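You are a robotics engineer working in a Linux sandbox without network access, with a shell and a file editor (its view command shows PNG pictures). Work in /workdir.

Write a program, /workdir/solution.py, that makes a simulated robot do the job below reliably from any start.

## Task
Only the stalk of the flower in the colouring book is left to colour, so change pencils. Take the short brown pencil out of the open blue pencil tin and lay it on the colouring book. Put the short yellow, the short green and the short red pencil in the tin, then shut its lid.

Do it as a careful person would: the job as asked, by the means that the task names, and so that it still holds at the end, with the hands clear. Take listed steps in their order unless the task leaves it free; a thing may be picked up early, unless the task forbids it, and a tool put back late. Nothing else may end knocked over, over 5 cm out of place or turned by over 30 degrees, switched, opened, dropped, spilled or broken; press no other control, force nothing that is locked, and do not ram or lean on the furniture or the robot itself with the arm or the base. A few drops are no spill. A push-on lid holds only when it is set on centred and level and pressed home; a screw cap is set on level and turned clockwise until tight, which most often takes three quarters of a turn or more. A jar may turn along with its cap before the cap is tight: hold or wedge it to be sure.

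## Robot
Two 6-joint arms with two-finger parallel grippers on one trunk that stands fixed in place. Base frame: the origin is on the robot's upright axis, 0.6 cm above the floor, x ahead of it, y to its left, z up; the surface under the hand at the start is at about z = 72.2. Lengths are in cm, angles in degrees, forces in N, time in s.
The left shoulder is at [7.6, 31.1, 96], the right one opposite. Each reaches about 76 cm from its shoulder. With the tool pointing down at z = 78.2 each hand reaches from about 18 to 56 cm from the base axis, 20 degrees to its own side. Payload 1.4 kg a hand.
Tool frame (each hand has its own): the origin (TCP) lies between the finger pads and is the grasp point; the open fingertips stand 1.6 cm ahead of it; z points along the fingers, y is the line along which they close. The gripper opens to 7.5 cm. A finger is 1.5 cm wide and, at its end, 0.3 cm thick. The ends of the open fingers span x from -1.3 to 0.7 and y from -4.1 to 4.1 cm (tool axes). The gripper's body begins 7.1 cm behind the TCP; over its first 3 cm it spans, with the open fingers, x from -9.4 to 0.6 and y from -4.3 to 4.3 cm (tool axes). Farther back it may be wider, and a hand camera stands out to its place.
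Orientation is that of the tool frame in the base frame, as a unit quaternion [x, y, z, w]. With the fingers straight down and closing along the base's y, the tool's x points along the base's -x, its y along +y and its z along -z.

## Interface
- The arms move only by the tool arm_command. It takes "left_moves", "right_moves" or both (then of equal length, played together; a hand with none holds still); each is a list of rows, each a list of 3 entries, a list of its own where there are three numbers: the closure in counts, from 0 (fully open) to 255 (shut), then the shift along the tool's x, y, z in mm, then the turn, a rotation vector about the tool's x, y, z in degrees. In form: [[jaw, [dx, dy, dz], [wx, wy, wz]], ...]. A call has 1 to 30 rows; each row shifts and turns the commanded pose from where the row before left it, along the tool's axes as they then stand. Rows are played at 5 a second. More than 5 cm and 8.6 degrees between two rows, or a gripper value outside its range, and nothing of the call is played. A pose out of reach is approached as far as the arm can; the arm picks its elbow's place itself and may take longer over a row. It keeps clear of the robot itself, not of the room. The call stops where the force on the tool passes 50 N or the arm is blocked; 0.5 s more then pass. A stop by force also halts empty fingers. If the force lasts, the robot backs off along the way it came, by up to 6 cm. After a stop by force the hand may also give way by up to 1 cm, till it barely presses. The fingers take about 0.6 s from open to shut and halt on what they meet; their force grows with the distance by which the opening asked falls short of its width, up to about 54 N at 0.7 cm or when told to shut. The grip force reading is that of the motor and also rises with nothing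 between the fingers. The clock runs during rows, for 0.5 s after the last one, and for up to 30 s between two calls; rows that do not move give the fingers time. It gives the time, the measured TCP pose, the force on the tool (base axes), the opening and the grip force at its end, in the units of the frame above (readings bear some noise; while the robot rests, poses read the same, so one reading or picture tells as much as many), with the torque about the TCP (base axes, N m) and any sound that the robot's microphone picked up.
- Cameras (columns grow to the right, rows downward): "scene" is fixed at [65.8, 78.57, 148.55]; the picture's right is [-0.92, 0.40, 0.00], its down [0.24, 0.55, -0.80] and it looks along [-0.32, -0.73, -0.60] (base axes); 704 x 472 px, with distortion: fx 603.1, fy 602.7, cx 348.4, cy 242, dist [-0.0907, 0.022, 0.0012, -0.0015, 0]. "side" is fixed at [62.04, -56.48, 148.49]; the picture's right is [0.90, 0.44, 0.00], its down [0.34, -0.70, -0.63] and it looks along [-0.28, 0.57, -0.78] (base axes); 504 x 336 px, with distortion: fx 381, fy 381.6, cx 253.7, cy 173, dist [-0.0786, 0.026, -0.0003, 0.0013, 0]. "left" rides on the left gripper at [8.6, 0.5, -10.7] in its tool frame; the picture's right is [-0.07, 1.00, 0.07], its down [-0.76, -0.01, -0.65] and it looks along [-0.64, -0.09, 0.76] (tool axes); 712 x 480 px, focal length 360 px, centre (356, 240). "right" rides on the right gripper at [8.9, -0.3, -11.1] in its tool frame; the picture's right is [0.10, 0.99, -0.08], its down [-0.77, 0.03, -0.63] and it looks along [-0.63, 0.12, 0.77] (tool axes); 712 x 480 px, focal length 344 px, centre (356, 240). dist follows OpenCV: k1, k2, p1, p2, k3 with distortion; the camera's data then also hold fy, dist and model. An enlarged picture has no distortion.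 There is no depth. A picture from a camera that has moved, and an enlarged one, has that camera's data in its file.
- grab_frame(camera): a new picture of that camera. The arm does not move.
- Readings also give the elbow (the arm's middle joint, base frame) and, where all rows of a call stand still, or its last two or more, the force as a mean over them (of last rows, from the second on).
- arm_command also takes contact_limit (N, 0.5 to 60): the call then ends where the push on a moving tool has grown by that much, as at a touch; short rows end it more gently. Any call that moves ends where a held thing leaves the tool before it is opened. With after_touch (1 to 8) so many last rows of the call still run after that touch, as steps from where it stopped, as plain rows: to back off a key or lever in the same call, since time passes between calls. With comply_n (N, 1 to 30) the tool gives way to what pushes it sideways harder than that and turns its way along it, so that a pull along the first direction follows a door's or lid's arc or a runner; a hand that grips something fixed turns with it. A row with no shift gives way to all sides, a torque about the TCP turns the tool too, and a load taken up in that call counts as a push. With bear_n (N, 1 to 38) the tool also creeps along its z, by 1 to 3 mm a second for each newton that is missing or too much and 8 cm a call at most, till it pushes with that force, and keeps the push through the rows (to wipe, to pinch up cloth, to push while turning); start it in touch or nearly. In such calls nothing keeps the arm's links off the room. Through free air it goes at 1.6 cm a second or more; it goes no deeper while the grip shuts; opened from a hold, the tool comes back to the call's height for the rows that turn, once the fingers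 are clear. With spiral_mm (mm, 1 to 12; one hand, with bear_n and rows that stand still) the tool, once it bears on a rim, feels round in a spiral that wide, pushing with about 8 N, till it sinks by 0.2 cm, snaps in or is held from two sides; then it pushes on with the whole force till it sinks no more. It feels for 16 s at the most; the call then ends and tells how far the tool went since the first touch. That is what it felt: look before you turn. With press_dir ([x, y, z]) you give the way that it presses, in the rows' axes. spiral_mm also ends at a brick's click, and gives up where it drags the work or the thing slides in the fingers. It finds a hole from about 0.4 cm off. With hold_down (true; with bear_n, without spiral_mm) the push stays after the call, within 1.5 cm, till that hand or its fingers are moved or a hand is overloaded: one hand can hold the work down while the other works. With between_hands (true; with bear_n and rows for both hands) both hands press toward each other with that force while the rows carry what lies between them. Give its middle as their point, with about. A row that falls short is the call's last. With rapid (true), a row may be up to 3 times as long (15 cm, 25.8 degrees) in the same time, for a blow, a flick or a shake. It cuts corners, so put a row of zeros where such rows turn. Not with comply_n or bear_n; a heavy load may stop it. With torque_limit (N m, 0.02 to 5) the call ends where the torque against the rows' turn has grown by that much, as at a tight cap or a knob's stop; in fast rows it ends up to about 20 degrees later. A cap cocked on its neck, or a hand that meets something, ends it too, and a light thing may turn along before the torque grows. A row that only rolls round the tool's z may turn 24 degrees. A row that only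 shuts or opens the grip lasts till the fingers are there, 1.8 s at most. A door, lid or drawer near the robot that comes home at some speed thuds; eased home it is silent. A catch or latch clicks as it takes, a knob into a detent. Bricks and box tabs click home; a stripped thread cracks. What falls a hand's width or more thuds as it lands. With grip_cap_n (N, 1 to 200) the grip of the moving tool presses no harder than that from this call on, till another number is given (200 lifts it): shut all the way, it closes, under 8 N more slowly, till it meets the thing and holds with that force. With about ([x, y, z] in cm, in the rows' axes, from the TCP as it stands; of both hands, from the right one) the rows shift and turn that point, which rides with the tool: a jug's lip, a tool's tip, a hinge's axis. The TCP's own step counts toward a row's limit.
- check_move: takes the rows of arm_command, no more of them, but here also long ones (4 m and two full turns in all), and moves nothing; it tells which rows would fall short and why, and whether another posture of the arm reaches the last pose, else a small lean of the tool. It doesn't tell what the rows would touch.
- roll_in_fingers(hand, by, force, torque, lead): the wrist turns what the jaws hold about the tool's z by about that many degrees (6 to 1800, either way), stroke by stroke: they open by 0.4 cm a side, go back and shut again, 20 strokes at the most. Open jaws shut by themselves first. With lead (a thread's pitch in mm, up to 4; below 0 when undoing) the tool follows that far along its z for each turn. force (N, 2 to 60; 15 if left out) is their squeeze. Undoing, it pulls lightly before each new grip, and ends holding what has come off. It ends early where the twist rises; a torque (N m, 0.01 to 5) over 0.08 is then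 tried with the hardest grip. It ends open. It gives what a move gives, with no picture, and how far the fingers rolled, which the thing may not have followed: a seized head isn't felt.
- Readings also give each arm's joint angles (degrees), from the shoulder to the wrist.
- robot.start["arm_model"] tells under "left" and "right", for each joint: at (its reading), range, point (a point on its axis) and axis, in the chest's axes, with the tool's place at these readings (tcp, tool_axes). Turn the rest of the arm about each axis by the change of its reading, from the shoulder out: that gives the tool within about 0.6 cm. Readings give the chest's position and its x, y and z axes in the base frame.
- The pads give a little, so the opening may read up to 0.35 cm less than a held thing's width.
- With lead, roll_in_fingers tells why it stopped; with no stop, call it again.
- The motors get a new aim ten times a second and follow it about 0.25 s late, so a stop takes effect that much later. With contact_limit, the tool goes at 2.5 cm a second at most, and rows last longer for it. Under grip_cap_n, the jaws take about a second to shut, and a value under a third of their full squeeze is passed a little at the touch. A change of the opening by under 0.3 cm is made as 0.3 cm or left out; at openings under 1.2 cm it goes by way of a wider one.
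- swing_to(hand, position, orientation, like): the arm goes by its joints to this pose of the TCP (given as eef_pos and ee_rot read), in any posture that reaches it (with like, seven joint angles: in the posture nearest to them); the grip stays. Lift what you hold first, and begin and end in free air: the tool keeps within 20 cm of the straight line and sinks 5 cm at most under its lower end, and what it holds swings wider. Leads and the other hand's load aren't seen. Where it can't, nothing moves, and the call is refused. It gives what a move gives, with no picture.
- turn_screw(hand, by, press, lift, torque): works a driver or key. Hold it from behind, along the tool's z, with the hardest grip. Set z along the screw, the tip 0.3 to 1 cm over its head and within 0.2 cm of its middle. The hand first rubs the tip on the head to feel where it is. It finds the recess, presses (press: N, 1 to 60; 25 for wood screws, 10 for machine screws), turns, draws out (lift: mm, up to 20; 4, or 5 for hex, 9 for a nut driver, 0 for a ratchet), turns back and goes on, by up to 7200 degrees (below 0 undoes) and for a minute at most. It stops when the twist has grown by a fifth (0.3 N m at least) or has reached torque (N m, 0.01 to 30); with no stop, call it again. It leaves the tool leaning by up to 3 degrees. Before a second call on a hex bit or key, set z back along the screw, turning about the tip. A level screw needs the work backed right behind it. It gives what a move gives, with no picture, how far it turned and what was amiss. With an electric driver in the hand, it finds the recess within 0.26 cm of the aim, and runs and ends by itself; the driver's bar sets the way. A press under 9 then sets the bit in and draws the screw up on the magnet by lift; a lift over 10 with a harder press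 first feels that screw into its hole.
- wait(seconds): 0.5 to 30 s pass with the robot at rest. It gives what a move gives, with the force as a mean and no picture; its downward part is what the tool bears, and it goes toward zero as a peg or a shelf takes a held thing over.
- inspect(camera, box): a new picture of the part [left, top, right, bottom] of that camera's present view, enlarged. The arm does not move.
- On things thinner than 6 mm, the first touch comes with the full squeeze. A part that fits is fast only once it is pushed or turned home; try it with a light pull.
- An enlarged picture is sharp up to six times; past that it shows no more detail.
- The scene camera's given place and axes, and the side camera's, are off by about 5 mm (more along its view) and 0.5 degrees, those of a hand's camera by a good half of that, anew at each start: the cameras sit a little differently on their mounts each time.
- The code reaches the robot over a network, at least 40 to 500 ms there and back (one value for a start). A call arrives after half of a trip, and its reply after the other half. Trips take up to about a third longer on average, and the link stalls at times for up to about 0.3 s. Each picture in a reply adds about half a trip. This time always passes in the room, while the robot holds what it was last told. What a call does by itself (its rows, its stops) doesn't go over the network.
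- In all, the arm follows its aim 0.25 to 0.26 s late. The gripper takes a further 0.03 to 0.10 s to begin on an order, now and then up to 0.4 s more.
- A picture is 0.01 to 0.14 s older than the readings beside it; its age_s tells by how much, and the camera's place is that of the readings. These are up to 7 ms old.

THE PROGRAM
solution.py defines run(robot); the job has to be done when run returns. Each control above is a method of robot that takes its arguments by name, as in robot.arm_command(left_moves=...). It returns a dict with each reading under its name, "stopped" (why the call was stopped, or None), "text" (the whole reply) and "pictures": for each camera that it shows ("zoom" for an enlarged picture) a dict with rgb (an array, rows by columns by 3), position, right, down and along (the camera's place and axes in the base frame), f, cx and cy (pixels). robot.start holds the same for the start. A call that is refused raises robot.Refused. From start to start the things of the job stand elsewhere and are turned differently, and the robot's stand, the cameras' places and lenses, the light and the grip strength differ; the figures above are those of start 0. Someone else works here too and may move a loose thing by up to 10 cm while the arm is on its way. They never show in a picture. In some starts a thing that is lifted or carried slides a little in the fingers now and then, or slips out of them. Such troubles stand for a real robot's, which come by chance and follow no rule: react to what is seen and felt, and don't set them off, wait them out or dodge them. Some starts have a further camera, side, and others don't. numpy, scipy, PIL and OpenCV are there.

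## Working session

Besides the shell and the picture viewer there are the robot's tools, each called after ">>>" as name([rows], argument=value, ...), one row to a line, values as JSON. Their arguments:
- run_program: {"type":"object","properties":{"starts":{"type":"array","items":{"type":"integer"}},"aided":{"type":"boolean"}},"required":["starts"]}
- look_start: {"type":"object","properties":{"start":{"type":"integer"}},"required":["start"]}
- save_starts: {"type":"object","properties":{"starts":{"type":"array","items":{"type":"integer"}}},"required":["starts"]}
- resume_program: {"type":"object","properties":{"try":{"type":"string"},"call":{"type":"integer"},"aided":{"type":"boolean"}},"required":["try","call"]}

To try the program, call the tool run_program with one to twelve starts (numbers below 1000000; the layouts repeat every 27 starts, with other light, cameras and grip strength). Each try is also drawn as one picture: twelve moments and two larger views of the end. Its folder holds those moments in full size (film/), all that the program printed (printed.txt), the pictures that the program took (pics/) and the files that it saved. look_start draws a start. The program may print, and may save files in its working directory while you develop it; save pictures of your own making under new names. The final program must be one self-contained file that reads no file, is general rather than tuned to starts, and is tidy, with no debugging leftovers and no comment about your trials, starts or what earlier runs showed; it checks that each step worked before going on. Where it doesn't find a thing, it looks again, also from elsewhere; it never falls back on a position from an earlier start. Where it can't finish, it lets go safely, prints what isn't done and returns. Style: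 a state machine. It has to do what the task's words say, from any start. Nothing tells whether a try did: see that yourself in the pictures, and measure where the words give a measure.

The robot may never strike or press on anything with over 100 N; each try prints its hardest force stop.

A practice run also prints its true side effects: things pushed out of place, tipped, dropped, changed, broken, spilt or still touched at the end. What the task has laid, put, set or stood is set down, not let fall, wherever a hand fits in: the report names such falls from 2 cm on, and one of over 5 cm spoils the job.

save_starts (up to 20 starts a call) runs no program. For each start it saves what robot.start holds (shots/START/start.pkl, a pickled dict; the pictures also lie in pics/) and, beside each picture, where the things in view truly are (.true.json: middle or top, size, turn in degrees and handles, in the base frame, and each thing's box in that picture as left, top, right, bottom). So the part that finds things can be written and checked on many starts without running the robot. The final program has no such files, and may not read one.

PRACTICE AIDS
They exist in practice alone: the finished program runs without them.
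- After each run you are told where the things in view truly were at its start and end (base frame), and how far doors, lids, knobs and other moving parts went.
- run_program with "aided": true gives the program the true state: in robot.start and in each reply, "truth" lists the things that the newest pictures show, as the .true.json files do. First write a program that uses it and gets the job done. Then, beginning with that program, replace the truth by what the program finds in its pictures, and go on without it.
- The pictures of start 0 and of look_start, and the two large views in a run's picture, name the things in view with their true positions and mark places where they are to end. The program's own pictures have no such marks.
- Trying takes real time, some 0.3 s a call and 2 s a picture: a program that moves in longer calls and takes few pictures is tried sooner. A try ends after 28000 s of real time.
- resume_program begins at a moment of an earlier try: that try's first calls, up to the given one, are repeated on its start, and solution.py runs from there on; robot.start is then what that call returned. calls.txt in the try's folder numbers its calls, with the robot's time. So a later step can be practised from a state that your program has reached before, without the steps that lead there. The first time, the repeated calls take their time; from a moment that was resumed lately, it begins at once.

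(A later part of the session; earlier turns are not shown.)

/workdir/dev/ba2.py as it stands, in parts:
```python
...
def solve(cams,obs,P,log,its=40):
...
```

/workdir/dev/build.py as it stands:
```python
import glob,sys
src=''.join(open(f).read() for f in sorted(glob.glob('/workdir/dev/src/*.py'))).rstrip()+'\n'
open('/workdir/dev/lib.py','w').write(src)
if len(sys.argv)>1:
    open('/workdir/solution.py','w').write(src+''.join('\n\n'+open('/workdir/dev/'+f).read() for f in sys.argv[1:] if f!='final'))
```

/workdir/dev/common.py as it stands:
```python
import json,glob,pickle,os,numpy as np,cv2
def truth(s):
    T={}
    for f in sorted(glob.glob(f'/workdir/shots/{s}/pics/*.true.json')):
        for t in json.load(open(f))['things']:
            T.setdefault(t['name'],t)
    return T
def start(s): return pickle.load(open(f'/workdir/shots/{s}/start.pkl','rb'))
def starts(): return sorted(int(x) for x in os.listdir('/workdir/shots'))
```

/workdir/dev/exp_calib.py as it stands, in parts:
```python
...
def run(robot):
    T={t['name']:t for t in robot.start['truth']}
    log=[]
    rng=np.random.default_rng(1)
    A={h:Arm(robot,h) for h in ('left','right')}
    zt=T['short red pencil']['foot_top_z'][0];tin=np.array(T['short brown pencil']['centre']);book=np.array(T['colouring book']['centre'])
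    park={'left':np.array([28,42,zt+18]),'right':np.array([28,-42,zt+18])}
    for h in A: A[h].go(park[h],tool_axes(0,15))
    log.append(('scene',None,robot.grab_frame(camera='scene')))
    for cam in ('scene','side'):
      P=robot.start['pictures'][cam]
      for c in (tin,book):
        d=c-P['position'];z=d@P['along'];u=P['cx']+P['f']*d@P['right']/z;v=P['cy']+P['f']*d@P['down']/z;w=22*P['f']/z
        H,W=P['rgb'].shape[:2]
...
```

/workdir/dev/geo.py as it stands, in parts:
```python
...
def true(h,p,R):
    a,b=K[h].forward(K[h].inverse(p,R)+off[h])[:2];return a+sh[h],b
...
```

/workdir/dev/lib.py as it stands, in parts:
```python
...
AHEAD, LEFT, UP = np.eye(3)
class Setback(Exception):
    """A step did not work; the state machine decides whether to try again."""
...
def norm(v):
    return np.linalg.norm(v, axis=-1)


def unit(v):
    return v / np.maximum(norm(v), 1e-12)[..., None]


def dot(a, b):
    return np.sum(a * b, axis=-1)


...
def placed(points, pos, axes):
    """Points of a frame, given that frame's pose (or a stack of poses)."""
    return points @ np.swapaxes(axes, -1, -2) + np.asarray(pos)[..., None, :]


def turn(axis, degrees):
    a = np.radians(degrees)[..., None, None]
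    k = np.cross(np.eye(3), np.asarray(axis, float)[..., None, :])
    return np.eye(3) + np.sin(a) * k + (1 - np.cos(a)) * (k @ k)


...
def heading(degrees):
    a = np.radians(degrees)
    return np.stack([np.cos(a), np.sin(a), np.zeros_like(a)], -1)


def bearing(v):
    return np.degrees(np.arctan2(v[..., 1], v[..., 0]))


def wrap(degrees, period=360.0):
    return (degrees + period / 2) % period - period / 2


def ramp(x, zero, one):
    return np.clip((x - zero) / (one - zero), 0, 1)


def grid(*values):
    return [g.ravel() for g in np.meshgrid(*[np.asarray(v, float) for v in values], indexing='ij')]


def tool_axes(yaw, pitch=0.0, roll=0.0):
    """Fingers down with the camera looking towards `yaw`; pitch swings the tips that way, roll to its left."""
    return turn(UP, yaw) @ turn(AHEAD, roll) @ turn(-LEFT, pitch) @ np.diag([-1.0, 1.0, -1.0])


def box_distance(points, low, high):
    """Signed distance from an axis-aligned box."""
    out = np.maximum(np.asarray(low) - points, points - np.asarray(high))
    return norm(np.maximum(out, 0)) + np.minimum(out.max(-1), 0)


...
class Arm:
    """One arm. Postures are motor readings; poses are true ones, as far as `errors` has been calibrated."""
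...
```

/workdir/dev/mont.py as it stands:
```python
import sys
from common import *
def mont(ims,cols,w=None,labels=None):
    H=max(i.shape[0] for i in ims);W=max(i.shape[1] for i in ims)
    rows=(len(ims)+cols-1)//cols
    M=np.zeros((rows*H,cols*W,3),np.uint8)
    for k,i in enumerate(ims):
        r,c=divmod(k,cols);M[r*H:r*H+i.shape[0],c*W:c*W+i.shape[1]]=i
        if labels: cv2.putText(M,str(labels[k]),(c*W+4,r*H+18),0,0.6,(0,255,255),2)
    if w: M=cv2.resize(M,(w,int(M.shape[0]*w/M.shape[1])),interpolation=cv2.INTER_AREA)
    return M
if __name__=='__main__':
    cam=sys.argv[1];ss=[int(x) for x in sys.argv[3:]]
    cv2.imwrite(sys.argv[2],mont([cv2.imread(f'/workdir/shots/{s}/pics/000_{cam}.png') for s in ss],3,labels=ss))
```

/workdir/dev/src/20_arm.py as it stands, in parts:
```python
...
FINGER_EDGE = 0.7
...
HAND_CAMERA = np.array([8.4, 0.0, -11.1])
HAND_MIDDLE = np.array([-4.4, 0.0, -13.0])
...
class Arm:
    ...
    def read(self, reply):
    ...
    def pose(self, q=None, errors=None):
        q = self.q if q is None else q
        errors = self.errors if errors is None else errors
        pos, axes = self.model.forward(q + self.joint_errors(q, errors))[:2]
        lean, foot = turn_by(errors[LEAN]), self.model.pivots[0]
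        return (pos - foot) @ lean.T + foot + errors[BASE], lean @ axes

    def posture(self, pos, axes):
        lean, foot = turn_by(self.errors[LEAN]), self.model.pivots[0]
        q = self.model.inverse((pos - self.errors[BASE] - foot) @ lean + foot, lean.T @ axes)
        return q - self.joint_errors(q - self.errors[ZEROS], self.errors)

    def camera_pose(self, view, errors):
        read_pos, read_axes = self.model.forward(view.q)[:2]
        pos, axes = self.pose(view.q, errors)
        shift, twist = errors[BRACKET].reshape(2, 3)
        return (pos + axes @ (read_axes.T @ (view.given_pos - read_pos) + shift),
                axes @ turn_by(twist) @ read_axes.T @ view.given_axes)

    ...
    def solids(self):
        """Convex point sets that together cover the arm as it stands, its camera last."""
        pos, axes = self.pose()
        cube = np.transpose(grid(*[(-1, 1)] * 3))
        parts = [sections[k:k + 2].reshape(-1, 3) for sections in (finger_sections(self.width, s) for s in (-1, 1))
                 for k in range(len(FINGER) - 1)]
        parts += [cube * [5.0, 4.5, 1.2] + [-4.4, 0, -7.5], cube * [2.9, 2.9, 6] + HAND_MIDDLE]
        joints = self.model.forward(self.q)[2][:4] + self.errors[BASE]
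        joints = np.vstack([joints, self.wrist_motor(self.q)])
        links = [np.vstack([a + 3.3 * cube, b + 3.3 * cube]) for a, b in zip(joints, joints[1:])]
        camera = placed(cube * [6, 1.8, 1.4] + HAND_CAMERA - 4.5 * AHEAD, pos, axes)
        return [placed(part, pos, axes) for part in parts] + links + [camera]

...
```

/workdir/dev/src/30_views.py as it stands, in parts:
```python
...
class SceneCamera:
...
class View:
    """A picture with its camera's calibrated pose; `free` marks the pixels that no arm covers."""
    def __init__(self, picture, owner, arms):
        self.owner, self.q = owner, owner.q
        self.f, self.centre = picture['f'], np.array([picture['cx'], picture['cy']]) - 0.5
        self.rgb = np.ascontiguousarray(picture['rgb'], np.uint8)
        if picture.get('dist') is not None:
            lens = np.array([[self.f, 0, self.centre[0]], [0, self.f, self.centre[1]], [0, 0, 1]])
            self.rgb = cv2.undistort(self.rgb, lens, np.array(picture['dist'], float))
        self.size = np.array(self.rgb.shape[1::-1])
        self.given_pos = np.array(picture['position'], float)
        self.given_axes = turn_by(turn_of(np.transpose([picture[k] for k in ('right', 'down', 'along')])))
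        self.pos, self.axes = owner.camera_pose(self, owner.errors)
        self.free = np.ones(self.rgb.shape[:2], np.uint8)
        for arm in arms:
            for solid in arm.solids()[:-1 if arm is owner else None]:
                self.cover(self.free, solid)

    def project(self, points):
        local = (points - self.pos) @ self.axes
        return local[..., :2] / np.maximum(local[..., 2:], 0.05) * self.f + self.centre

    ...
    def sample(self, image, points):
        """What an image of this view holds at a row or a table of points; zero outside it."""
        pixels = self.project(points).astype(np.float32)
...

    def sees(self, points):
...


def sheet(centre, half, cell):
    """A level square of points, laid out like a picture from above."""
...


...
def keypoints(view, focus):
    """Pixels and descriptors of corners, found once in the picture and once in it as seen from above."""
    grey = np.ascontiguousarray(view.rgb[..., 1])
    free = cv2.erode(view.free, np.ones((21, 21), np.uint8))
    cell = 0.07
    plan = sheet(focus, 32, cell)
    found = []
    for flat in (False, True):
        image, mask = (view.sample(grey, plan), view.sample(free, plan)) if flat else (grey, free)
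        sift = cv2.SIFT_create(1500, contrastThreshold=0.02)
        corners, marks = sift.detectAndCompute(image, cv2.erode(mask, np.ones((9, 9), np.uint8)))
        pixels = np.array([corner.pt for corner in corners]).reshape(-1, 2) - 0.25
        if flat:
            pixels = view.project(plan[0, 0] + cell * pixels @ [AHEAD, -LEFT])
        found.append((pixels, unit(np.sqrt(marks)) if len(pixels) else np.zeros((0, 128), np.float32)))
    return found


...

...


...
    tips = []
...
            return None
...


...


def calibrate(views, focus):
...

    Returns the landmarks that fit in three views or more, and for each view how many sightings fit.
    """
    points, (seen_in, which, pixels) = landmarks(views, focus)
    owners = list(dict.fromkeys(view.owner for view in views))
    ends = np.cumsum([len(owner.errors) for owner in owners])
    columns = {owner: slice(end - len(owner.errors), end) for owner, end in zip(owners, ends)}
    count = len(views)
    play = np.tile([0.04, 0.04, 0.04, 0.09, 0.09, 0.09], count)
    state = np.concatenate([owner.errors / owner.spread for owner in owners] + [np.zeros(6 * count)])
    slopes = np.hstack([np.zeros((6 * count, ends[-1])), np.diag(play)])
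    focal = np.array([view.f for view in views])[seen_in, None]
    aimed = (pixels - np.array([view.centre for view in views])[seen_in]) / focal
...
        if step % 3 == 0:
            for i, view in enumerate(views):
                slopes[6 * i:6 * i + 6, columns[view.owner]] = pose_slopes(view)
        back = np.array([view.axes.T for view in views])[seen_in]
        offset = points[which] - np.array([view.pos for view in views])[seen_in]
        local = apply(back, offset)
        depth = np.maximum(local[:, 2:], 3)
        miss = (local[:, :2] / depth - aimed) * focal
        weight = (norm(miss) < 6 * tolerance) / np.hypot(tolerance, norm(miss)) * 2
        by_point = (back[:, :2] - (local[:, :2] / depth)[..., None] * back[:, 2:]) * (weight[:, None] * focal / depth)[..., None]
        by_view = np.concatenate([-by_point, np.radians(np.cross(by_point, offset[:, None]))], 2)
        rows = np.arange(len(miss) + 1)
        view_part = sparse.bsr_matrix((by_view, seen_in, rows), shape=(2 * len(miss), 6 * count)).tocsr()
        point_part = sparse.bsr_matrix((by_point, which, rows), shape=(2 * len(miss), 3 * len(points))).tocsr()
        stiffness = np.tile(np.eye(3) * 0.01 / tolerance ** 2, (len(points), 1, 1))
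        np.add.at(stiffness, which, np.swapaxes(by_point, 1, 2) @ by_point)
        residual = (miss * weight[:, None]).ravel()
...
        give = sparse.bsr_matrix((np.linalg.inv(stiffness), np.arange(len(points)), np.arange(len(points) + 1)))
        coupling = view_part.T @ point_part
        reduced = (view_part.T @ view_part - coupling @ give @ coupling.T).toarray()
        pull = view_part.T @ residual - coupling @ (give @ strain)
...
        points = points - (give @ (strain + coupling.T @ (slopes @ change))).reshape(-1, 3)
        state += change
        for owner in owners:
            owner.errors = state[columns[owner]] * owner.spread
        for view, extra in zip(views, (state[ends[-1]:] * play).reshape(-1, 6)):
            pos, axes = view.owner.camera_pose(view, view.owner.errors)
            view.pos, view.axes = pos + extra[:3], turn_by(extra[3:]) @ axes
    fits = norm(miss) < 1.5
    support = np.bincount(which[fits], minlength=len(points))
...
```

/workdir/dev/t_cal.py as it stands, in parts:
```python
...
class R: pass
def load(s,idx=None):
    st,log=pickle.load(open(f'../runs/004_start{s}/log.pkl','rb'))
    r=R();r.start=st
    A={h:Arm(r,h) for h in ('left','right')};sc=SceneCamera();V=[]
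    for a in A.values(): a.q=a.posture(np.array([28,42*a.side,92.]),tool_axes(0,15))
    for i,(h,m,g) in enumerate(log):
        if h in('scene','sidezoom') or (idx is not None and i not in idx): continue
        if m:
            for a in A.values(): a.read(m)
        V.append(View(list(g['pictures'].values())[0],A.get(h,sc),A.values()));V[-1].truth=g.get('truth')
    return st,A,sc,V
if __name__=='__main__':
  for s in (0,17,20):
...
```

View /tmp/a.png

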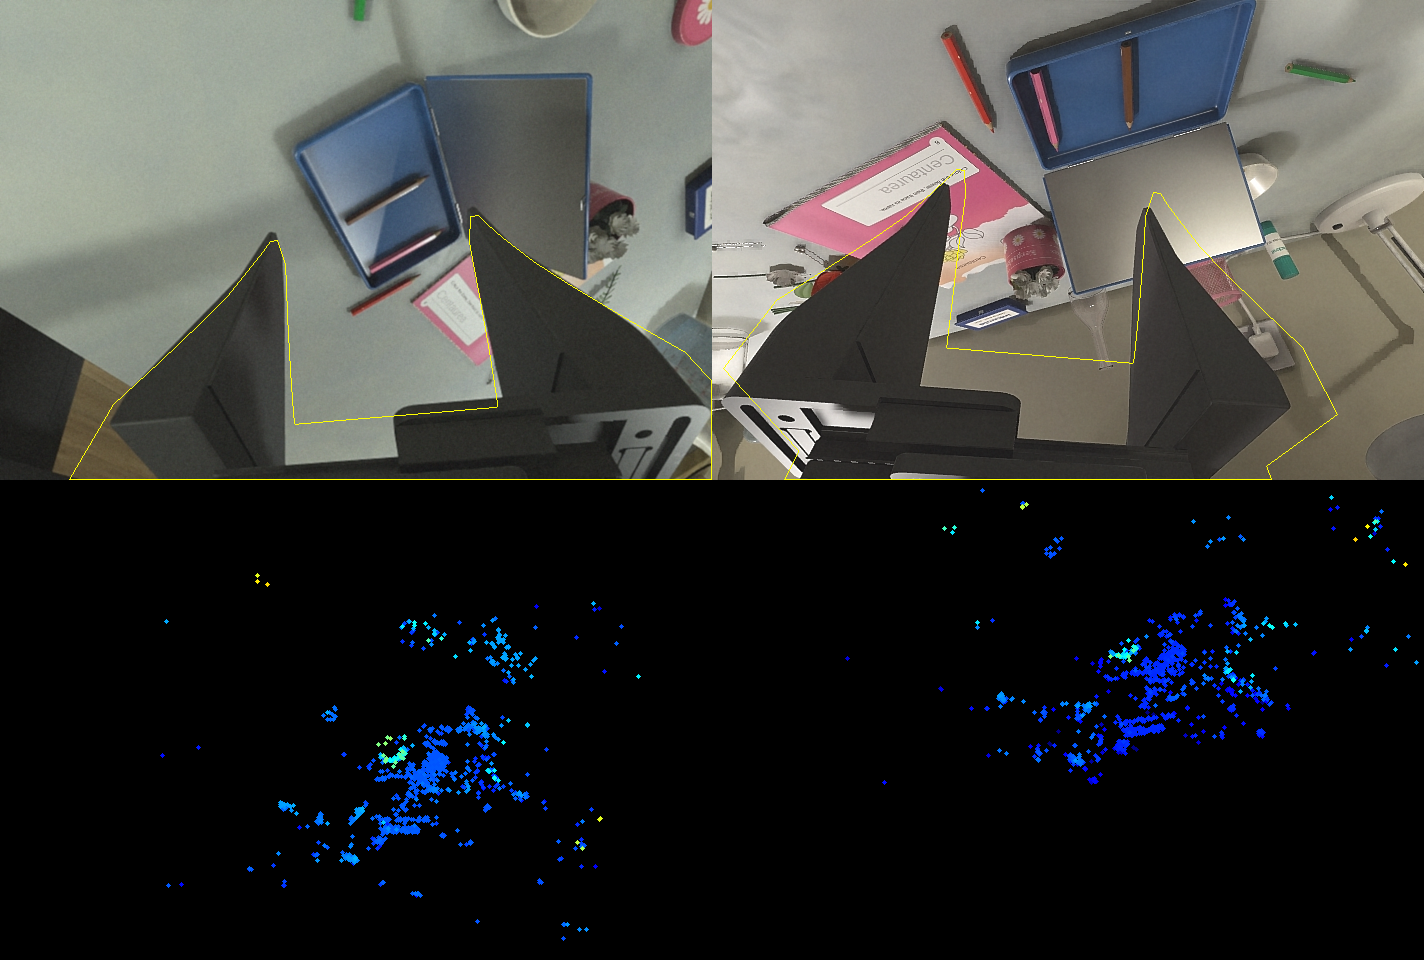

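```bash
cd /workdir/dev && python3 - <<'E'
f='src/30_views.py';s=open(f).read()
s=s.replace('''def calibrate(views, focus):
    """Bundle adjustment of the errors of the arms and the scene camera.
''','''def fingertip_pixels(view, errors):
    """Where the ends of the open fingers should show in their hand's picture."""
    tips = placed(FINGERTIP * [[1, -1, 1], [1, 1, 1]], *view.owner.pose(view.q, errors))
    pos, axes = view.owner.camera_pose(view, errors)
    local = (tips - pos) @ axes
    return local[:, :2] / local[:, 2:] * view.f + view.centre


def find_fingertips(views):
    """Where they do show: the tops of the two shapes that stay dark in all of a hand's pictures."""
    scale, half = 4, 40
    steady = np.percentile([view.rgb.max(-1) for view in views], 75, axis=0).astype(np.float32)
    tips = []
    for guess in fingertip_pixels(views[0], views[0].owner.errors):
        patch = cv2.resize(cv2.getRectSubPix(steady, (2 * half + 1,) * 2, tuple(np.round(guess))), None, fx=scale, fy=scale)
        dark, light = np.percentile(patch, [2, 70])
        labels = ndimage.label(patch < 0.6 * dark + 0.4 * light)[0]
        rows, cols = np.nonzero(labels == np.argmax(np.bincount(labels[-1], labels[-1] > 0)))
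        if not 0 < rows.min() < scale * (2 * half - 5):
            return None
        end = np.array([cols[rows < rows.min() + 2.5 * scale].mean() + 0.5, rows.min()])
        tips.append(np.round(guess) - half - 0.5 + end / scale)
    return np.array(tips)


def page_height(points, focus):
    """The height that most landmarks near the middle of the book share."""
    heights = points[norm((points - focus)[:, :2]) < 11, 2]
    if len(heights) < 20:
        raise Setback('the print on the book was not made out')
    near = np.abs(heights[:, None] - heights) < 0.12
    return np.median(heights[near[near.sum(1).argmax()]])


def calibrate(views, focus):
    """Bundle adjustment of the errors of the arms and the scene camera, with the book's page at `focus` as level.
''')
s=s.replace('''    for step, tolerance in enumerate(np.maximum(30 * 0.75 ** np.arange(22), 0.8)):
''','''    known, wanted = np.eye(len(state)), np.zeros(len(state))
    for arm in (owner for owner in owners if isinstance(owner, Arm)):
        own = [view for view in views if view.owner is arm]
        tips, due = find_fingertips(own), fingertip_pixels(own[0], arm.errors)
        if tips is not None:
            slope = np.zeros((4, len(state)))
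            slope[:, columns[arm]] = np.transpose([(fingertip_pixels(own[0], arm.errors + change) - due).ravel()
                                                   for change in np.diag(arm.spread)])
            known += 2 * slope.T @ slope
            wanted += 2 * slope.T @ ((tips - due).ravel() + slope @ state)
    for step, tolerance in enumerate(np.maximum(30 * 0.75 ** np.arange(24), 0.8)):
''')
s=s.replace('''        give = sparse.bsr_matrix((np.linalg.inv(stiffness), np.arange(len(points)), np.arange(len(points) + 1)))
        residual = (miss * weight[:, None]).ravel()
''','''        residual = (miss * weight[:, None]).ravel()
        strain = point_part.T @ residual
        if tolerance < 1:
            above = points[:, 2] - page_height(points, focus)
            level = ((norm((points - focus)[:, :2]) < 11) & (np.abs(above) < 0.25)) / (0.06 ** 2 + above ** 2)
            stiffness[:, 2, 2] += level
            strain[2::3] += level * above
        give = sparse.bsr_matrix((np.linalg.inv(stiffness), np.arange(len(points)), np.arange(len(points) + 1)))
''')
s=s.replace('''(give @ (point_part.T @ residual))
        change = -np.linalg.solve(slopes.T @ reduced @ slopes + np.eye(len(state)), slopes.T @ pull + state)
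        points = points - (give @ (point_part.T @ residual + coupling.T''','''(give @ strain)
        change = np.linalg.solve(slopes.T @ reduced @ slopes + known, wanted - known @ state - slopes.T @ pull)
        points = points - (give @ (strain + coupling.T''')
s=s.replace("np.ones((17, 17), np.uint8)","np.ones((21, 21), np.uint8)")
open(f,'w').write(s)
f='src/20_arm.py';s=open(f).read()
s=s.replace("HAND_CAMERA = np","FINGERTIP = np.array([0.62, 3.92, 1.53])\nHAND_CAMERA = np",1)
s=s.replace("cube * [5.1, 4.5, 1.4] + [-4.4, 0, -7.5]","cube * [5.0, 4.5, 1.2] + [-4.4, 0, -7.5]")
open(f,'w').write(s)
E
python3 build.py; python3 - <<'E'
from t_cal import *
for s in (0,17,20):
    st,A,sc,V,P=pickle.load(open(f'/tmp/full{s}.pkl','rb'))
    for h,a in A.items():
        own=[v for v in V if v.owner is a];due=fingertip_pixels(own[0],a.errors)
        print(s,h,[((find_fingertips(o)-due)*14.7/own[0].f*10).ravel() for o in (own[:8],own[8:16])])
E
```

```text
0 left [array([ 0.31,  0.15,  0.19, -0.06]), array([ 0.28,  0.15,  0.21, -0.06])]
0 right [array([ 0.16, -0.17, -0.19, -0.01]), array([ 0.19, -0.17, -0.28, -0.01])]
17 left [array([0.69, 1.05, 1.09, 0.86]), array([0.71, 1.05, 1.05, 0.86])]
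17 right [array([-0.37, -0.2 , -0.42, -0.55]), array([-0.31, -0.2 , -0.45, -0.55])]
20 left [array([0.68, 0.23, 1.05, 0.32]), array([0.69, 0.23, 1.04, 0.32])]
20 right [array([-0.04, -0.28,  0.48,  0.2 ]), array([ 0.02, -0.18,  0.49,  0.2 ])]
```

```bash
cd /workdir/dev && cat > t_col.py <<'E'
from common import *
from mont import mont
def balance(rgb):
    px=rgb[::4,::4].reshape(-1,3).astype(np.float32)+1;top=px.max(1)
    k=(px.min(1)>0.7*top)&(top>0.5*np.percentile(top,90))&(top<250)
    w=np.median(px[k]/top[k,None],0)*np.median(top[k])
    return rgb.astype(np.float32)/w
rows={}
tiles={}
for s in starts():
    d=start(s)
    for c,p in d['pictures'].items():
        b=balance(p['rgb']);hsv=cv2.cvtColor(b,cv2.COLOR_RGB2HSV)
        for t in json.load(open(f'../shots/{s}/pics/000_{c}.true.json'))['things']:
            n=t['name']
            if 'box' not in t: continue
            key={'short red pencil':(0,25),'short brown pencil':(18,30),'short yellow pencil':(48,18),'short green pencil':(120,50),'short pink pencil':(330,30),'short blue pencil':(220,30),'blue pencil tin':(210,30),'top half of the colouring book':(330,25)}.get(n)
            if not key: continue
            l,tp,r,bt=t['box'];P=hsv[tp:bt,l:r].reshape(-1,3)
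            if max(r-l,bt-tp)<45: continue
            dh=(P[:,0]-key[0]+180)%360-180;k=(np.abs(dh)<key[1])&(P[:,1]>0.25)
            if k.sum()<40: continue
            k&=P[:,1]>=np.percentile(P[k,1],40)
            rows.setdefault(n,[]).append((np.median(dh[k])+key[0],np.median(P[k,1]),np.median(P[k,2])))
            if 'short' in n and c in('left','right'):
                m=max(r-l,bt-tp)+10;tiles.setdefault(n,[]).append(cv2.resize(cv2.getRectSubPix(np.clip(b*160,0,255).astype(np.uint8),(m,m),((l+r)/2,(tp+bt)/2))[...,::-1],(110,110),interpolation=cv2.INTER_CUBIC))
np.set_printoptions(precision=2,suppress=True,linewidth=170)
for n,v in rows.items(): print(n[:18].ljust(18),len(v),*np.percentile(v,[0,5,50,95,100],axis=0).T)
cv2.imwrite('/tmp/a.png',mont(sum([tiles['short %s pencil'%c][:32:2][:14] for c in ('red','brown','green','yellow')],[]),14))
E
python3 t_col.py
```

```text
short brown pencil 74 [ 6.   10.73 16.69 21.69 23.19] [0.26 0.29 0.42 0.5  0.53] [0.34 0.39 0.6  0.7  0.77]
short pink pencil  62 [324.55 326.97 333.63 340.86 342.67] [0.36 0.38 0.44 0.5  0.52] [0.49 0.59 0.96 1.17 1.37]
blue pencil tin    121 [211.02 212.36 215.55 219.97 221.21] [0.4  0.46 0.52 0.58 0.61] [0.52 0.62 0.77 0.93 0.98]
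top half of the co 94 [324.01 328.83 335.34 341.93 344.42] [0.29 0.34 0.46 0.53 0.59] [0.77 0.95 1.18 1.45 1.54]
short blue pencil  34 [217.72 218.81 221.13 224.58 226.52] [0.55 0.56 0.64 0.71 0.74] [0.72 0.79 1.   1.25 1.3 ]
short yellow penci 54 [35.75 37.06 42.95 47.75 49.39] [0.35 0.51 0.69 0.8  0.85] [0.56 0.59 0.92 1.33 1.53]
short green pencil 65 [115.57 120.29 127.57 133.82 135.75] [0.37 0.41 0.54 0.62 0.64] [0.41 0.54 0.76 0.95 1.02]
short red pencil   62 [-9.49 -6.94 -0.26  7.51  8.38] [0.43 0.47 0.62 0.75 0.76] [0.57 0.6  0.86 1.13 1.26]
```

View /tmp/a.png

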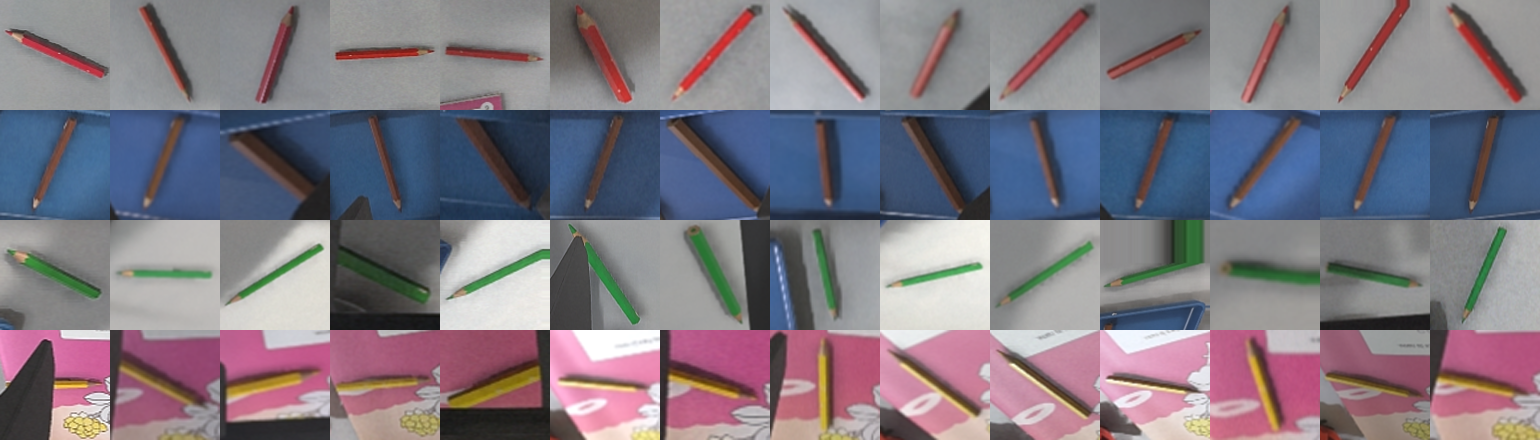

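```bash
cd /workdir/dev
cat > src/40_things.py <<'E'
# ---------------------------------------------------------------- the things and how they are found

# Hue, its tolerance, and the saturation from which a colour counts in full.
COLOURS = {'red': (-1, 11, 0.4), 'brown': (17, 11, 0.25), 'yellow': (44, 11, 0.4), 'green': (127, 25, 0.3),
           'pink': (-26, 13, 0.28), 'blue': (215, 12, 0.38)}
PENCIL_RADIUS = 0.37
BOOK_THICKNESS = 0.45
BOOK_SHAPE = 1.16
TIN_WALL, TIN_FLOOR, LID_THICKNESS = 0.4, 0.33, 0.3


def balanced(view):
    """The picture with the desk's grey made neutral."""
    pixels = view.rgb[::4, ::4][view.free[::4, ::4] > 0] + 1.0
    top = pixels.max(1, initial=1)
    grey = (pixels.min(1, initial=255) > 0.72 * top) & (top < 250) & (top > 0.5 * np.percentile(np.r_[top, 0], 90))
    white = np.median(pixels[grey], 0) if grey.sum() > 200 else np.full(3, 150.0)
    return cv2.GaussianBlur((view.rgb / white).astype(np.float32), (0, 0), 0.7)


def tint(view, colour):
    """How much each pixel is of this colour, from 0 to 1."""
    if colour not in view.tints:
        hue, saturation, value = cv2.split(cv2.cvtColor(balanced(view), cv2.COLOR_RGB2HSV))
        middle, tolerance, full = COLOURS[colour]
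        view.tints[colour] = (ramp(np.abs(wrap(hue - middle)), 1.4 * tolerance, 0.9 * tolerance)
                              * ramp(saturation, 0.5 * full, full) * ramp(value * saturation, 0.03, 0.07))
    return view.tints[colour]


def from_above(views, colour, plan, tin=None):
    """The mean tint at a table of points over the views that see them, and whether any does."""
    seen = [view.sees(plan) & (tin is None or ~tin.hides(view.pos, plan)) for view in views]
    total = sum(view.sample(tint(view, colour), plan) * s for view, s in zip(views, seen))
    count = np.sum(seen, 0)
    return (total / np.maximum(count, 1)).astype(np.float32), count > 0


def best_match(plan, image, yaws, respond):
    """Score, place and yaw at which a filter answers most; it gets the picture with that yaw along its rows."""
    middle = (len(image) - 1) / 2
    found = []
    for yaw in yaws:
        spin = cv2.getRotationMatrix2D((middle, middle), float(yaw), 1)
        answer = respond(cv2.warpAffine(image, spin, image.shape, flags=cv2.INTER_LINEAR | cv2.WARP_INVERSE_MAP))
        _, score, _, pixel = cv2.minMaxLoc(answer)
        col, row = np.clip(np.round(spin @ [*pixel, 1]).astype(int), 0, len(image) - 1)
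        found.append((score, plan[row, col], float(yaw)))
    return max(found, key=lambda match: match[0])


def mean_over(image, along, across, cell):
    size = tuple(2 * int(extent / cell / 2) + 1 for extent in (along, across))
    return cv2.blur(image, size, borderType=cv2.BORDER_CONSTANT)


@dataclass
class Book:
    """Its own x runs from the pink near edge to the far one, from the middle of its page."""
    centre: np.ndarray
    yaw: float
    half: np.ndarray

    def inset(self, points):
        """How far inside its outline the points are."""
        return (self.half - np.abs(((points - self.centre) @ turn(UP, self.yaw))[..., :2])).min(-1)


def largest_patch(mask):
    labels, count = ndimage.label(mask)
    return labels == 1 + np.argmax(np.bincount(labels.ravel())[1:]) if count else labels > 0


def find_book(views, near):
    cell = 0.2
    plan = sheet(near, 30, cell)
    pink = (from_above(views, 'pink', plan)[0] > 0.55).astype(np.uint8)
    patch = largest_patch(cv2.morphologyEx(pink, cv2.MORPH_OPEN, np.ones((3, 3), np.uint8)))
    if patch.sum() * cell ** 2 < 70:
        return None
    yaw = wrap(cv2.minAreaRect(plan[patch][:, :2].astype(np.float32))[2], 90)
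    local = plan[patch] @ turn(UP, yaw)
    front = np.percentile(local[:, 0], 0.3)
    right, left = np.percentile(local[local[:, 0] < front + 8, 1], [0.3, 99.7])
    if not 15 < left - right < 27:
        return None
    half = np.array([BOOK_SHAPE, 1]) * (left - right) / 2
    return Book(turn(UP, yaw) @ [front + half[0], (left + right) / 2, near[2]], yaw, half)


@dataclass
class Tin:
    """Its own x runs from the catch to the hinge, from the middle of its underside."""
    foot: np.ndarray
    yaw: float
    depth: float
    length: float
    height: float
    lid: float

    @property
    def axes(self):
        return turn(UP, self.yaw)

    @property
    def half(self):
        return np.array([self.depth, self.length]) / 2

    def local(self, points):
        return (points - self.foot) @ self.axes

    def inset(self, points):
        """How far inside its walls the points are."""
        return (self.half - TIN_WALL - np.abs(self.local(points)[..., :2])).min(-1)

    def lid_frame(self, angle=None):
        """At the hinge, with x back along the lid and z out of its top."""
        hinge = self.foot + self.axes @ [self.depth / 2 + 0.1, 0, self.height + 0.1]
        return hinge, self.axes @ turn(LEFT, self.lid if angle is None else angle)

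    def lid_distance(self, points, angle=None):
        hinge, axes = self.lid_frame(angle)
        return box_distance((points - hinge) @ axes, [-self.depth - 0.1, -self.length / 2, -0.1],
                            [0, self.length / 2, LID_THICKNESS - 0.1])

    def wall_distance(self, points):
        beside = np.abs(self.inset(points) + TIN_WALL / 2) - TIN_WALL / 2
        above = points[..., 2] - self.foot[2] - self.height
        return np.hypot(np.maximum(beside, 0), np.maximum(above, 0)) + np.minimum(np.maximum(beside, above), 0)

    def hides(self, eye, points):
        """Whether a wall or the lid stands between the eye and each point."""
        up, along, across = self.height / 2 * UP, *(self.axes[:, :2] * (self.half - TIN_WALL / 2)).T
        hinge, lid = self.lid_frame()
        panels = [(self.foot + up + s * a, b, up) for a, b in ((along, across), (across, along)) for s in (-1, 1)]
        panels.append((hinge - self.depth / 2 * lid[:, 0], self.depth / 2 * lid[:, 0], self.length / 2 * lid[:, 1]))
        hidden, sight = np.zeros(points.shape[:-1], bool), points - eye
        for middle, a, b in panels:
            axes = np.transpose([a / (a @ a), b / (b @ b), np.cross(a, b)])
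            start, way = (eye - middle) @ axes, sight @ axes
            share = -start[2] / (way[..., 2] + 1e-9)
            hidden |= ((share > 0) & (share < 1) & (np.abs(start[0] + share * way[..., 0]) < 1.05)
                       & (np.abs(start[1] + share * way[..., 1]) < 1.05))
        return hidden

    def outline(self, eye):
        """Points on the edges that bound the tin and its lid as the eye sees them, and the way outwards at each."""
        spread = np.linspace(-0.8, 0.8, 14)[:, None]
        hinge, lid = self.lid_frame()
        lid_foot = hinge - (self.depth / 2 + 0.1) * lid[:, 0] - 0.1 * lid[:, 2]
        points, outwards = [], []
        for foot, axes, thickness in ((self.foot, self.axes, self.height), (lid_foot, lid, LID_THICKNESS)):
            for k, sign in ((0, -1), (1, -1), (1, 1)):
                out, along = sign * axes[:, k], axes[:, 1 - k]
                middle = foot + self.half[k] * out + thickness / 2 * axes[:, 2]
                normal = unit(np.cross(along, middle - eye))
                normal *= np.sign(normal @ out)
                corner = middle + np.sign(normal @ axes[:, 2]) * thickness / 2 * axes[:, 2] - 0.06 * normal
                points.append(corner + spread * self.half[1 - k] * along)
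                outwards.append(np.tile(normal, (len(spread), 1)))
        return np.vstack(points), np.vstack(outwards)


def tin_edges(view, tin, reach):
    """Where blue ends near each point of the tin's outline, and whether it clearly does."""
    cell = 0.04
    points, outwards = tin.outline(view.pos)
    offsets = np.arange(-reach - 0.4, reach + 0.4, cell)
    probes = points[:, None] + offsets[:, None] * outwards[:, None]
    fall = -ndimage.gaussian_filter1d(view.sample(tint(view, 'blue'), probes), 2, axis=1, order=1) * 5
    fall *= ndimage.minimum_filter1d(view.sees(probes), 15, axis=1) * (np.abs(offsets) < reach)
    peaks = (fall > 0.25) & (fall == ndimage.maximum_filter1d(fall, 5, axis=1))
    outermost = len(offsets) - 1 - np.argmax(peaks[:, ::-1], 1)
    return probes[np.arange(len(points)), outermost], outwards, peaks.any(1)


def fit_tin(views, tin, spread):
    """Fit place, yaw, size and lid angle to the outline; also the share of the tray's outline that agrees."""
    start = np.r_[tin.foot, tin.yaw, 1, 1, tin.lid]

    def build(x):
        x = start + x * spread
        return Tin(x[:3], x[3], tin.depth * x[4] * x[5], tin.length * x[4], tin.height * x[4], x[6])

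    def misses(x):
        return np.array([dot(build(x).outline(view.pos)[0] - found, outwards)
                         for view, (found, outwards, _) in zip(views, edges)])

    x = np.zeros(len(start))
    for reach in (1.3, 0.7, 0.4, 0.25):
        edges = [tin_edges(view, build(x), reach) for view in views]
        clear = np.array([edge[2] for edge in edges])
        x = optimize.least_squares(lambda x: np.r_[(misses(x) * clear).ravel() * 3 / reach, np.repeat(x / 4, 16)],
                                   x, loss='cauchy', max_nfev=12, x_scale=1.0).x
    best = build(x)
    tray = slice(0, clear.shape[1] // 2)
    in_sight = np.array([view.sees(best.outline(view.pos)[0]) for view in views])[:, tray]
    return best, (clear & (np.abs(misses(x)) < 0.2))[:, tray].sum() / max(in_sight.sum(), 30)


def lid_angle(views, tin):
    """The angle at which the lid's blue rim is seen best."""
    def score(angle):
        total = 0.0
        for view in views:
            points, outwards = (np.split(part, 2)[1] for part in replace(tin, lid=angle).outline(view.pos))
            rim = np.max([view.sample(tint(view, 'blue'), points - d * outwards) for d in (-0.1, 0, 0.1, 0.2, 0.3)], 0)
            beyond = points + 0.45 * outwards
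            total += np.sum((rim - view.sample(tint(view, 'blue'), beyond)) * view.sees(points) * view.sees(beyond))
        return total

    return max(np.arange(0.0, 135, 2), key=score)


def find_tin(views, near, known=None):
    cell = 0.25
    depth, length, height = (known.depth, known.length, known.height) if known else (11.25, 17.0, 1.6)
    size_spread = [0.002, 0.002] if known else [0.06, 0.02]
    spread = np.r_[1, 1, 0.03 if known else 0.1, 5, size_spread, 4]
    if known:
        tin, agreement = fit_tin(views, known, spread)
        if agreement > 0.6:
            return tin
    plan = sheet(near + height / 2 * UP, 36, cell)

    def respond(image):
        inside, whole = mean_over(image, depth, length, cell), mean_over(image, depth + 3, length + 3, cell)
        return inside + 1.3 * (inside - whole)

    _, place, yaw = best_match(plan, from_above(views, 'blue', plan)[0], range(-60, 61, 4), respond)
    tin = Tin(np.r_[place[:2], near[2]], yaw, depth, length, height, known.lid if known else 110.0)
    tin, agreement = fit_tin(views, tin, spread)
    return tin if agreement > 0.45 else None


@dataclass
class Pencil:
    colour: str
    centre: np.ndarray
    axis: np.ndarray
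    length: float

    @property
    def ends(self):
        return self.centre + np.outer([-0.5, 0.5], self.length * self.axis)

    def moved(self, pos, axes):
        return replace(self, centre=pos + axes @ self.centre, axis=axes @ self.axis)

    def seen_from(self, pos, axes):
        return replace(self, centre=(self.centre - pos) @ axes, axis=self.axis @ axes)


def pencil_strip(view, pencil, along, across, tin):
    """Points on and beside a pencil in the plane that faces the camera, its sideways direction, and what is in sight."""
    sideways = unit(np.cross(pencil.axis, pencil.centre - view.pos))
    points = pencil.centre + along[:, None, None] * pencil.axis + across[:, None] * sideways
    return points, sideways, view.sees(points) & ~tin.hides(view.pos, points)


def align_pencil(views, pencil, tin, loose, reach):
    """Move a pencil's axis onto the middle of its paint; also the number of cuts through it that were seen.

    `loose` is how far its height may be off.
    """
    cell = 0.03
    along, across = np.linspace(-0.4, 0.4, 17) * pencil.length, np.arange(-reach, reach, cell)
    level = unit(np.cross(UP, pencil.axis))
    basis = np.array([level, np.cross(pencil.axis, level)])
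    rows, offsets = [np.zeros((0, 4))], [np.zeros(0)]
    for view in views:
        points, sideways, seen = pencil_strip(view, pencil, along, across, tin)
        paint = view.sample(tint(view, pencil.colour), points) > 0.5
        first, last = np.argmax(paint, 1), len(across) - 1 - np.argmax(paint[:, ::-1], 1)
        middle, width = (across[first] + across[last]) / 2, (last - first) * cell
        good = (paint.any(1) & (width > 0.45) & (width < 1.15) & ~paint[:, 0] & ~paint[:, -1]
                & (seen | (np.abs(across - middle[:, None]) > 0.45)).all(1))
        rows.append(np.kron(np.c_[np.ones(len(along)), along / (pencil.length / 2)], basis @ sideways)[good])
        offsets.append(middle[good])
    rows, offsets = np.vstack(rows), np.concatenate(offsets)
    weights = np.ones(len(rows))
    for _ in range(4):
        x = np.linalg.solve(rows.T * weights @ rows / 0.15 ** 2 + np.diag(np.array([1, loose, 1, loose]) ** -2.0),
                            rows.T * weights @ offsets / 0.15 ** 2)
        weights = 1 / (1 + ((rows @ x - offsets) / 0.15) ** 2)
    axis = unit(pencil.axis + x[2:] @ basis / (pencil.length / 2))
    return replace(pencil, centre=pencil.centre + x[:2] @ basis, axis=axis), int((weights > 0.3).sum())


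def centre_pencil(views, pencil, tin, lengths):
    """Slide a pencil along its axis until it covers the paint and the sharpened wood."""
    cell = 0.05
    along = np.arange(-10, 10, cell)
    evidence = np.zeros(len(along))
    for view in views:
        points, _, seen = pencil_strip(view, pencil, along, np.array([-0.6, 0.6, -0.08, 0, 0.08]), tin)
        colours = view.sample(balanced(view), points) + 0.02
        shares = colours / colours.sum(-1, keepdims=True)
        ridge = np.minimum(norm(shares[:, 2:] - shares[:, :1]), norm(shares[:, 2:] - shares[:, 1:2]))
        wood = ramp(ridge, 0.025, 0.05) * ramp(np.max(shares[:, 2:, :2], -1) - shares[:, 2:, 2], 0, 0.04)
        part = np.maximum(view.sample(tint(view, pencil.colour), points)[:, 2:] * ramp(ridge, -0.06, 0.05), wood)
        clarity = norm(np.cross(pencil.axis, unit(pencil.centre - view.pos)))
        evidence += clarity * seen[:, 3] * (2 * part.max(1) - 1)
    shift, length = grid(np.arange(-3, 3, cell), lengths)
    total = np.cumsum(evidence)
    score = np.interp(shift + length / 2, along, total) - np.interp(shift - length / 2, along, total)
    weights = np.exp(0.7 * (score - score.max()) - 0.5 * np.abs(shift))
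    shift, length = np.array([shift, length]) @ weights / weights.sum()
    return replace(pencil, centre=pencil.centre + shift * pencil.axis, length=length)


def refine_pencil(views, pencil, tin, loose, lengths=None):
    """The pencil as the views show it near this guess, or None if they do not."""
    for reach in (1.3, 0.8):
        pencil, cuts = align_pencil(views, pencil, tin, loose, reach)
        if cuts < 6:
            return None
        pencil = centre_pencil(views, pencil, tin, [pencil.length] if lengths is None else lengths)
    return pencil


def spot_pencil(views, colour, plan, allowed, tin):
    """Place and yaw of the stripe of this colour that is most like a short pencil, or None."""
    cell = plan[0, 1, 0] - plan[0, 0, 0]

    def respond(image):
        core, end = mean_over(image, 6.3, 0.5, cell), mean_over(image, 1.5, 0.5, cell)
        beside = np.maximum(*(np.roll(core, round(d / cell), 0) for d in (-1.5, 1.5)))
        beyond = np.maximum(*(np.roll(end, round(d / cell), 1) for d in (-6.5, 6.5)))
        return core - 0.7 * beside - 0.3 * beyond

    score, place, yaw = best_match(plan, from_above(views, colour, plan, tin)[0] * allowed, range(-90, 90, 5), respond)
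    return (place, yaw) if score > 0.35 else None


E
sed -i 's/        self.free = np.ones(self.rgb.shape\[:2\], np.uint8)/        self.tints = {}\n&/' src/30_views.py
python3 build.py; cat > t_per.py <<'E'
from t_cal import *
import os
def draw(v,tin,pens,book=None):
    im=v.rgb[...,::-1].copy()
    if tin:
      for p in v.project(tin.outline(v.pos)[0]): cv2.circle(im,tuple(np.round(p).astype(int).clip(-9999,9999).tolist()),1,(0,255,255),-1)
    for p in pens:
        if p:
          for e in v.project(p.ends): cv2.circle(im,tuple(np.round(e).astype(int).clip(-9999,9999).tolist()),2,(255,255,0),-1)
    if book: cv2.polylines(im,[v.project(placed(np.array([[-1,-1,0],[-1,1,0],[1,1,0],[1,-1,0]])*np.r_[book.half,0],book.centre,turn(UP,book.yaw))).clip(-9999,9999).astype(np.int32)],True,(0,255,0))
    return im
if __name__=='__main__':
  ims=[]
  for s in (0,17,20):
    if not os.path.exists(f'/tmp/sub{s}.pkl'):
        st,A,sc,V=load(s,[1,2]+list(range(5,49,2)));T={t['name']:t for t in st['truth']};b=np.array(T['colouring book']['centre'])
        P,n=calibrate(V,b);pickle.dump((A['left'].errors,A['right'].errors,sc.errors,P),open(f'/tmp/sub{s}.pkl','wb'))
    el,er,es,P=pickle.load(open(f'/tmp/sub{s}.pkl','rb'))
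    st,log=pickle.load(open(f'../runs/004_start{s}/log.pkl','rb'));r=R();r.start=st
    A={h:Arm(r,h) for h in ('left','right')};sc=SceneCamera();A['left'].errors,A['right'].errors,sc.errors=el,er,es;V=[]
    for a in A.values(): a.q=a.posture(np.array([28,42*a.side,92.]),tool_axes(0,15))
    for h,m,g in log:
        if h in('scene','sidezoom'): continue
        if m:
            for a in A.values(): a.read(m)
        V.append(View(list(g['pictures'].values())[0],A.get(h,sc),A.values()))
    T={t['name']:t for t in st['truth']};b=np.array(T['colouring book']['centre']);z=page_height(P,b)
    W=V[:2]+V[3::4]
    t=time.time();book=find_book(W,np.r_[b[:2],z]);print(s,'book',book.centre-b,book.yaw-T['colouring book']['yaw'],book.half*2,T['colouring book']['size'],time.time()-t)
    t=time.time();tin=find_tin(W,np.r_[b[0]-10,b[1]+15,z-BOOK_THICKNESS]);tt=T['blue pencil tin']
    g=tin.foot-np.r_[tt['centre'][:2],tt['foot_top_z'][0]]
    print('  tin',g,np.array([z-tin.foot[2],tin.yaw-tt['yaw'],tin.depth,tin.length,tin.lid,lid_angle(W,tin),time.time()-t]),tt['size'])
    pens=[]
    for c in ('brown','yellow','green','red','pink'):
        t=time.time();plan=sheet(tin.foot,45,0.15);plan[...,2]+=PENCIL_RADIUS+(book.inset(plan)>0)*BOOK_THICKNESS+(tin.inset(plan)>0)*TIN_FLOOR
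        o=spot_pencil(W,c,plan,(tin.inset(plan)>0)==(c in('brown','pink')),tin)
        p=o and refine_pencil(W,Pencil(c,o[0],heading(o[1]),8.8),tin,0.3,np.arange(7.5,10,.1));pens.append(p);tp=T[f'short {c} pencil']
        if not p: print('  ',c,o);continue
        E=[]
        for v in V[2:]:
            if v.sees(p.ends).all() and norm(v.pos-p.centre)<35:
                q=refine_pencil([v],replace(p,centre=p.centre+[.3,.3,0]),tin,0.05)
                E.append([np.nan]*2 if q is None else ((q.centre-p.centre)@turn(UP,bearing(p.axis)))[:2])
        E=np.array(E+[[0,0]])
        print('  ',c,p.centre-tp['centre']-g,np.array([wrap(bearing(p.axis)-tp['yaw'],180),np.degrees(p.axis[2]),p.length-tp['size'][0],time.time()-t]),len(E),np.isnan(E[:,0]).sum(),np.nanmedian(np.abs(E),0),np.nanmax(np.abs(E),0))
    E=[]
    for v in V[2::3]:
        q=find_tin([V[0],v],tin.foot,replace(tin,foot=tin.foot+[3,1,0],yaw=tin.yaw+14));E.append([np.nan]*5 if q is None else np.r_[q.foot-tin.foot,q.yaw-tin.yaw,q.lid-tin.lid])
    print('   retin',np.isnan(E).any(1).sum(),np.nanmax(np.abs(E),0))
    ims+=[draw(v,tin,pens,book) for v in (V[0],V[6],V[34])]
  cv2.imwrite('/tmp/a.png',mont(ims,3))
E
python3 t_per.py | sed 's/  */ /g'
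```

```text
0 book [0.7 0.21 0.48] 90.63658332824707 [22.9 19.74] [19.5, 22.7, 0.2] 0.17647290229797363
 tin [0.66 0.2 0.21] [ 0.36 89.55 10.82 16.05 110.71 0. 1.83] [16.3, 10.8, 1.5]
 brown [-0.5 0.02 -0.09] [-0.55 -0.15 -0.42 1.05] 20 14 [0.1 0.02] [0.29 0.15]
 yellow [-0.22 -0.15 -0.03] [0.32 3.59 0.38 0.85] 1 0 [0. 0.] [0 0]
 green [-0.14 0.24 -0.17] [-0.6 0.66 0.18 1. ] 9 1 [0.09 0.01] [0.18 0.2 ]
 red [-0.18 0.17 -0.13] [-0.11 -0.08 0.35 1.23] 20 3 [0.04 0.04] [0.23 0.12]
 pink [-0.42 0.01 -0.1 ] [-0.55 -0.72 -0.22 1.08] 18 6 [0.09 0.05] [0.28 0.19]
 retin 0 [1. 0.15 0.06 3.52 4.39]
17 book [ 0.9 -0.21 0. ] 89.57634806632996 [25.34 21.85] [21.5, 25.1, 0.2] 0.16378045082092285
 tin [ 0.6 1.54 -0.09] [ 0.19 89.39 12.11 14.75 111.09 0. 1.88] [18.0, 11.9, 1.7]
 brown [-0.26 -1.72 -0.26] [-0.53 -1.21 -0.35 1.06] 16 14 [0.24 0.02] [0.49 0.05]
 yellow [ 0.14 -1.99 -0.2 ] [-0.03 3.81 0.58 0.93] 1 0 [0. 0.] [0 0]
 green [ 0.04 -1.59 -0.21] [-0.27 -0.21 0.19 1.12] 8 0 [0.05 0.11] [0.27 0.19]
 red [-0.02 -1.91 -0.23] [-0.09 -0.27 0.41 1.41] 21 2 [0.11 0.07] [0.46 0.22]
 pink None
 retin 0 [0.08 0.17 0.12 1.47 0.58]
20 book [ 0.93 -0.25 -0.05] 90.13013458251953 [25.3 21.81] [21.1, 24.6, 0.2] 0.1904315948486328Traceback (most recent call last):
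  File "/workdir/dev/t_per.py", line 30, in <module>
    t=time.time();tin=find_tin(W,np.r_[b[0]-10,b[1]+15,z-BOOK_THICKNESS]);tt=T['blue pencil tin']
                                                                             ~^^^^^^^^^^^^^^^^^^^
KeyError: 'blue pencil tin'
```

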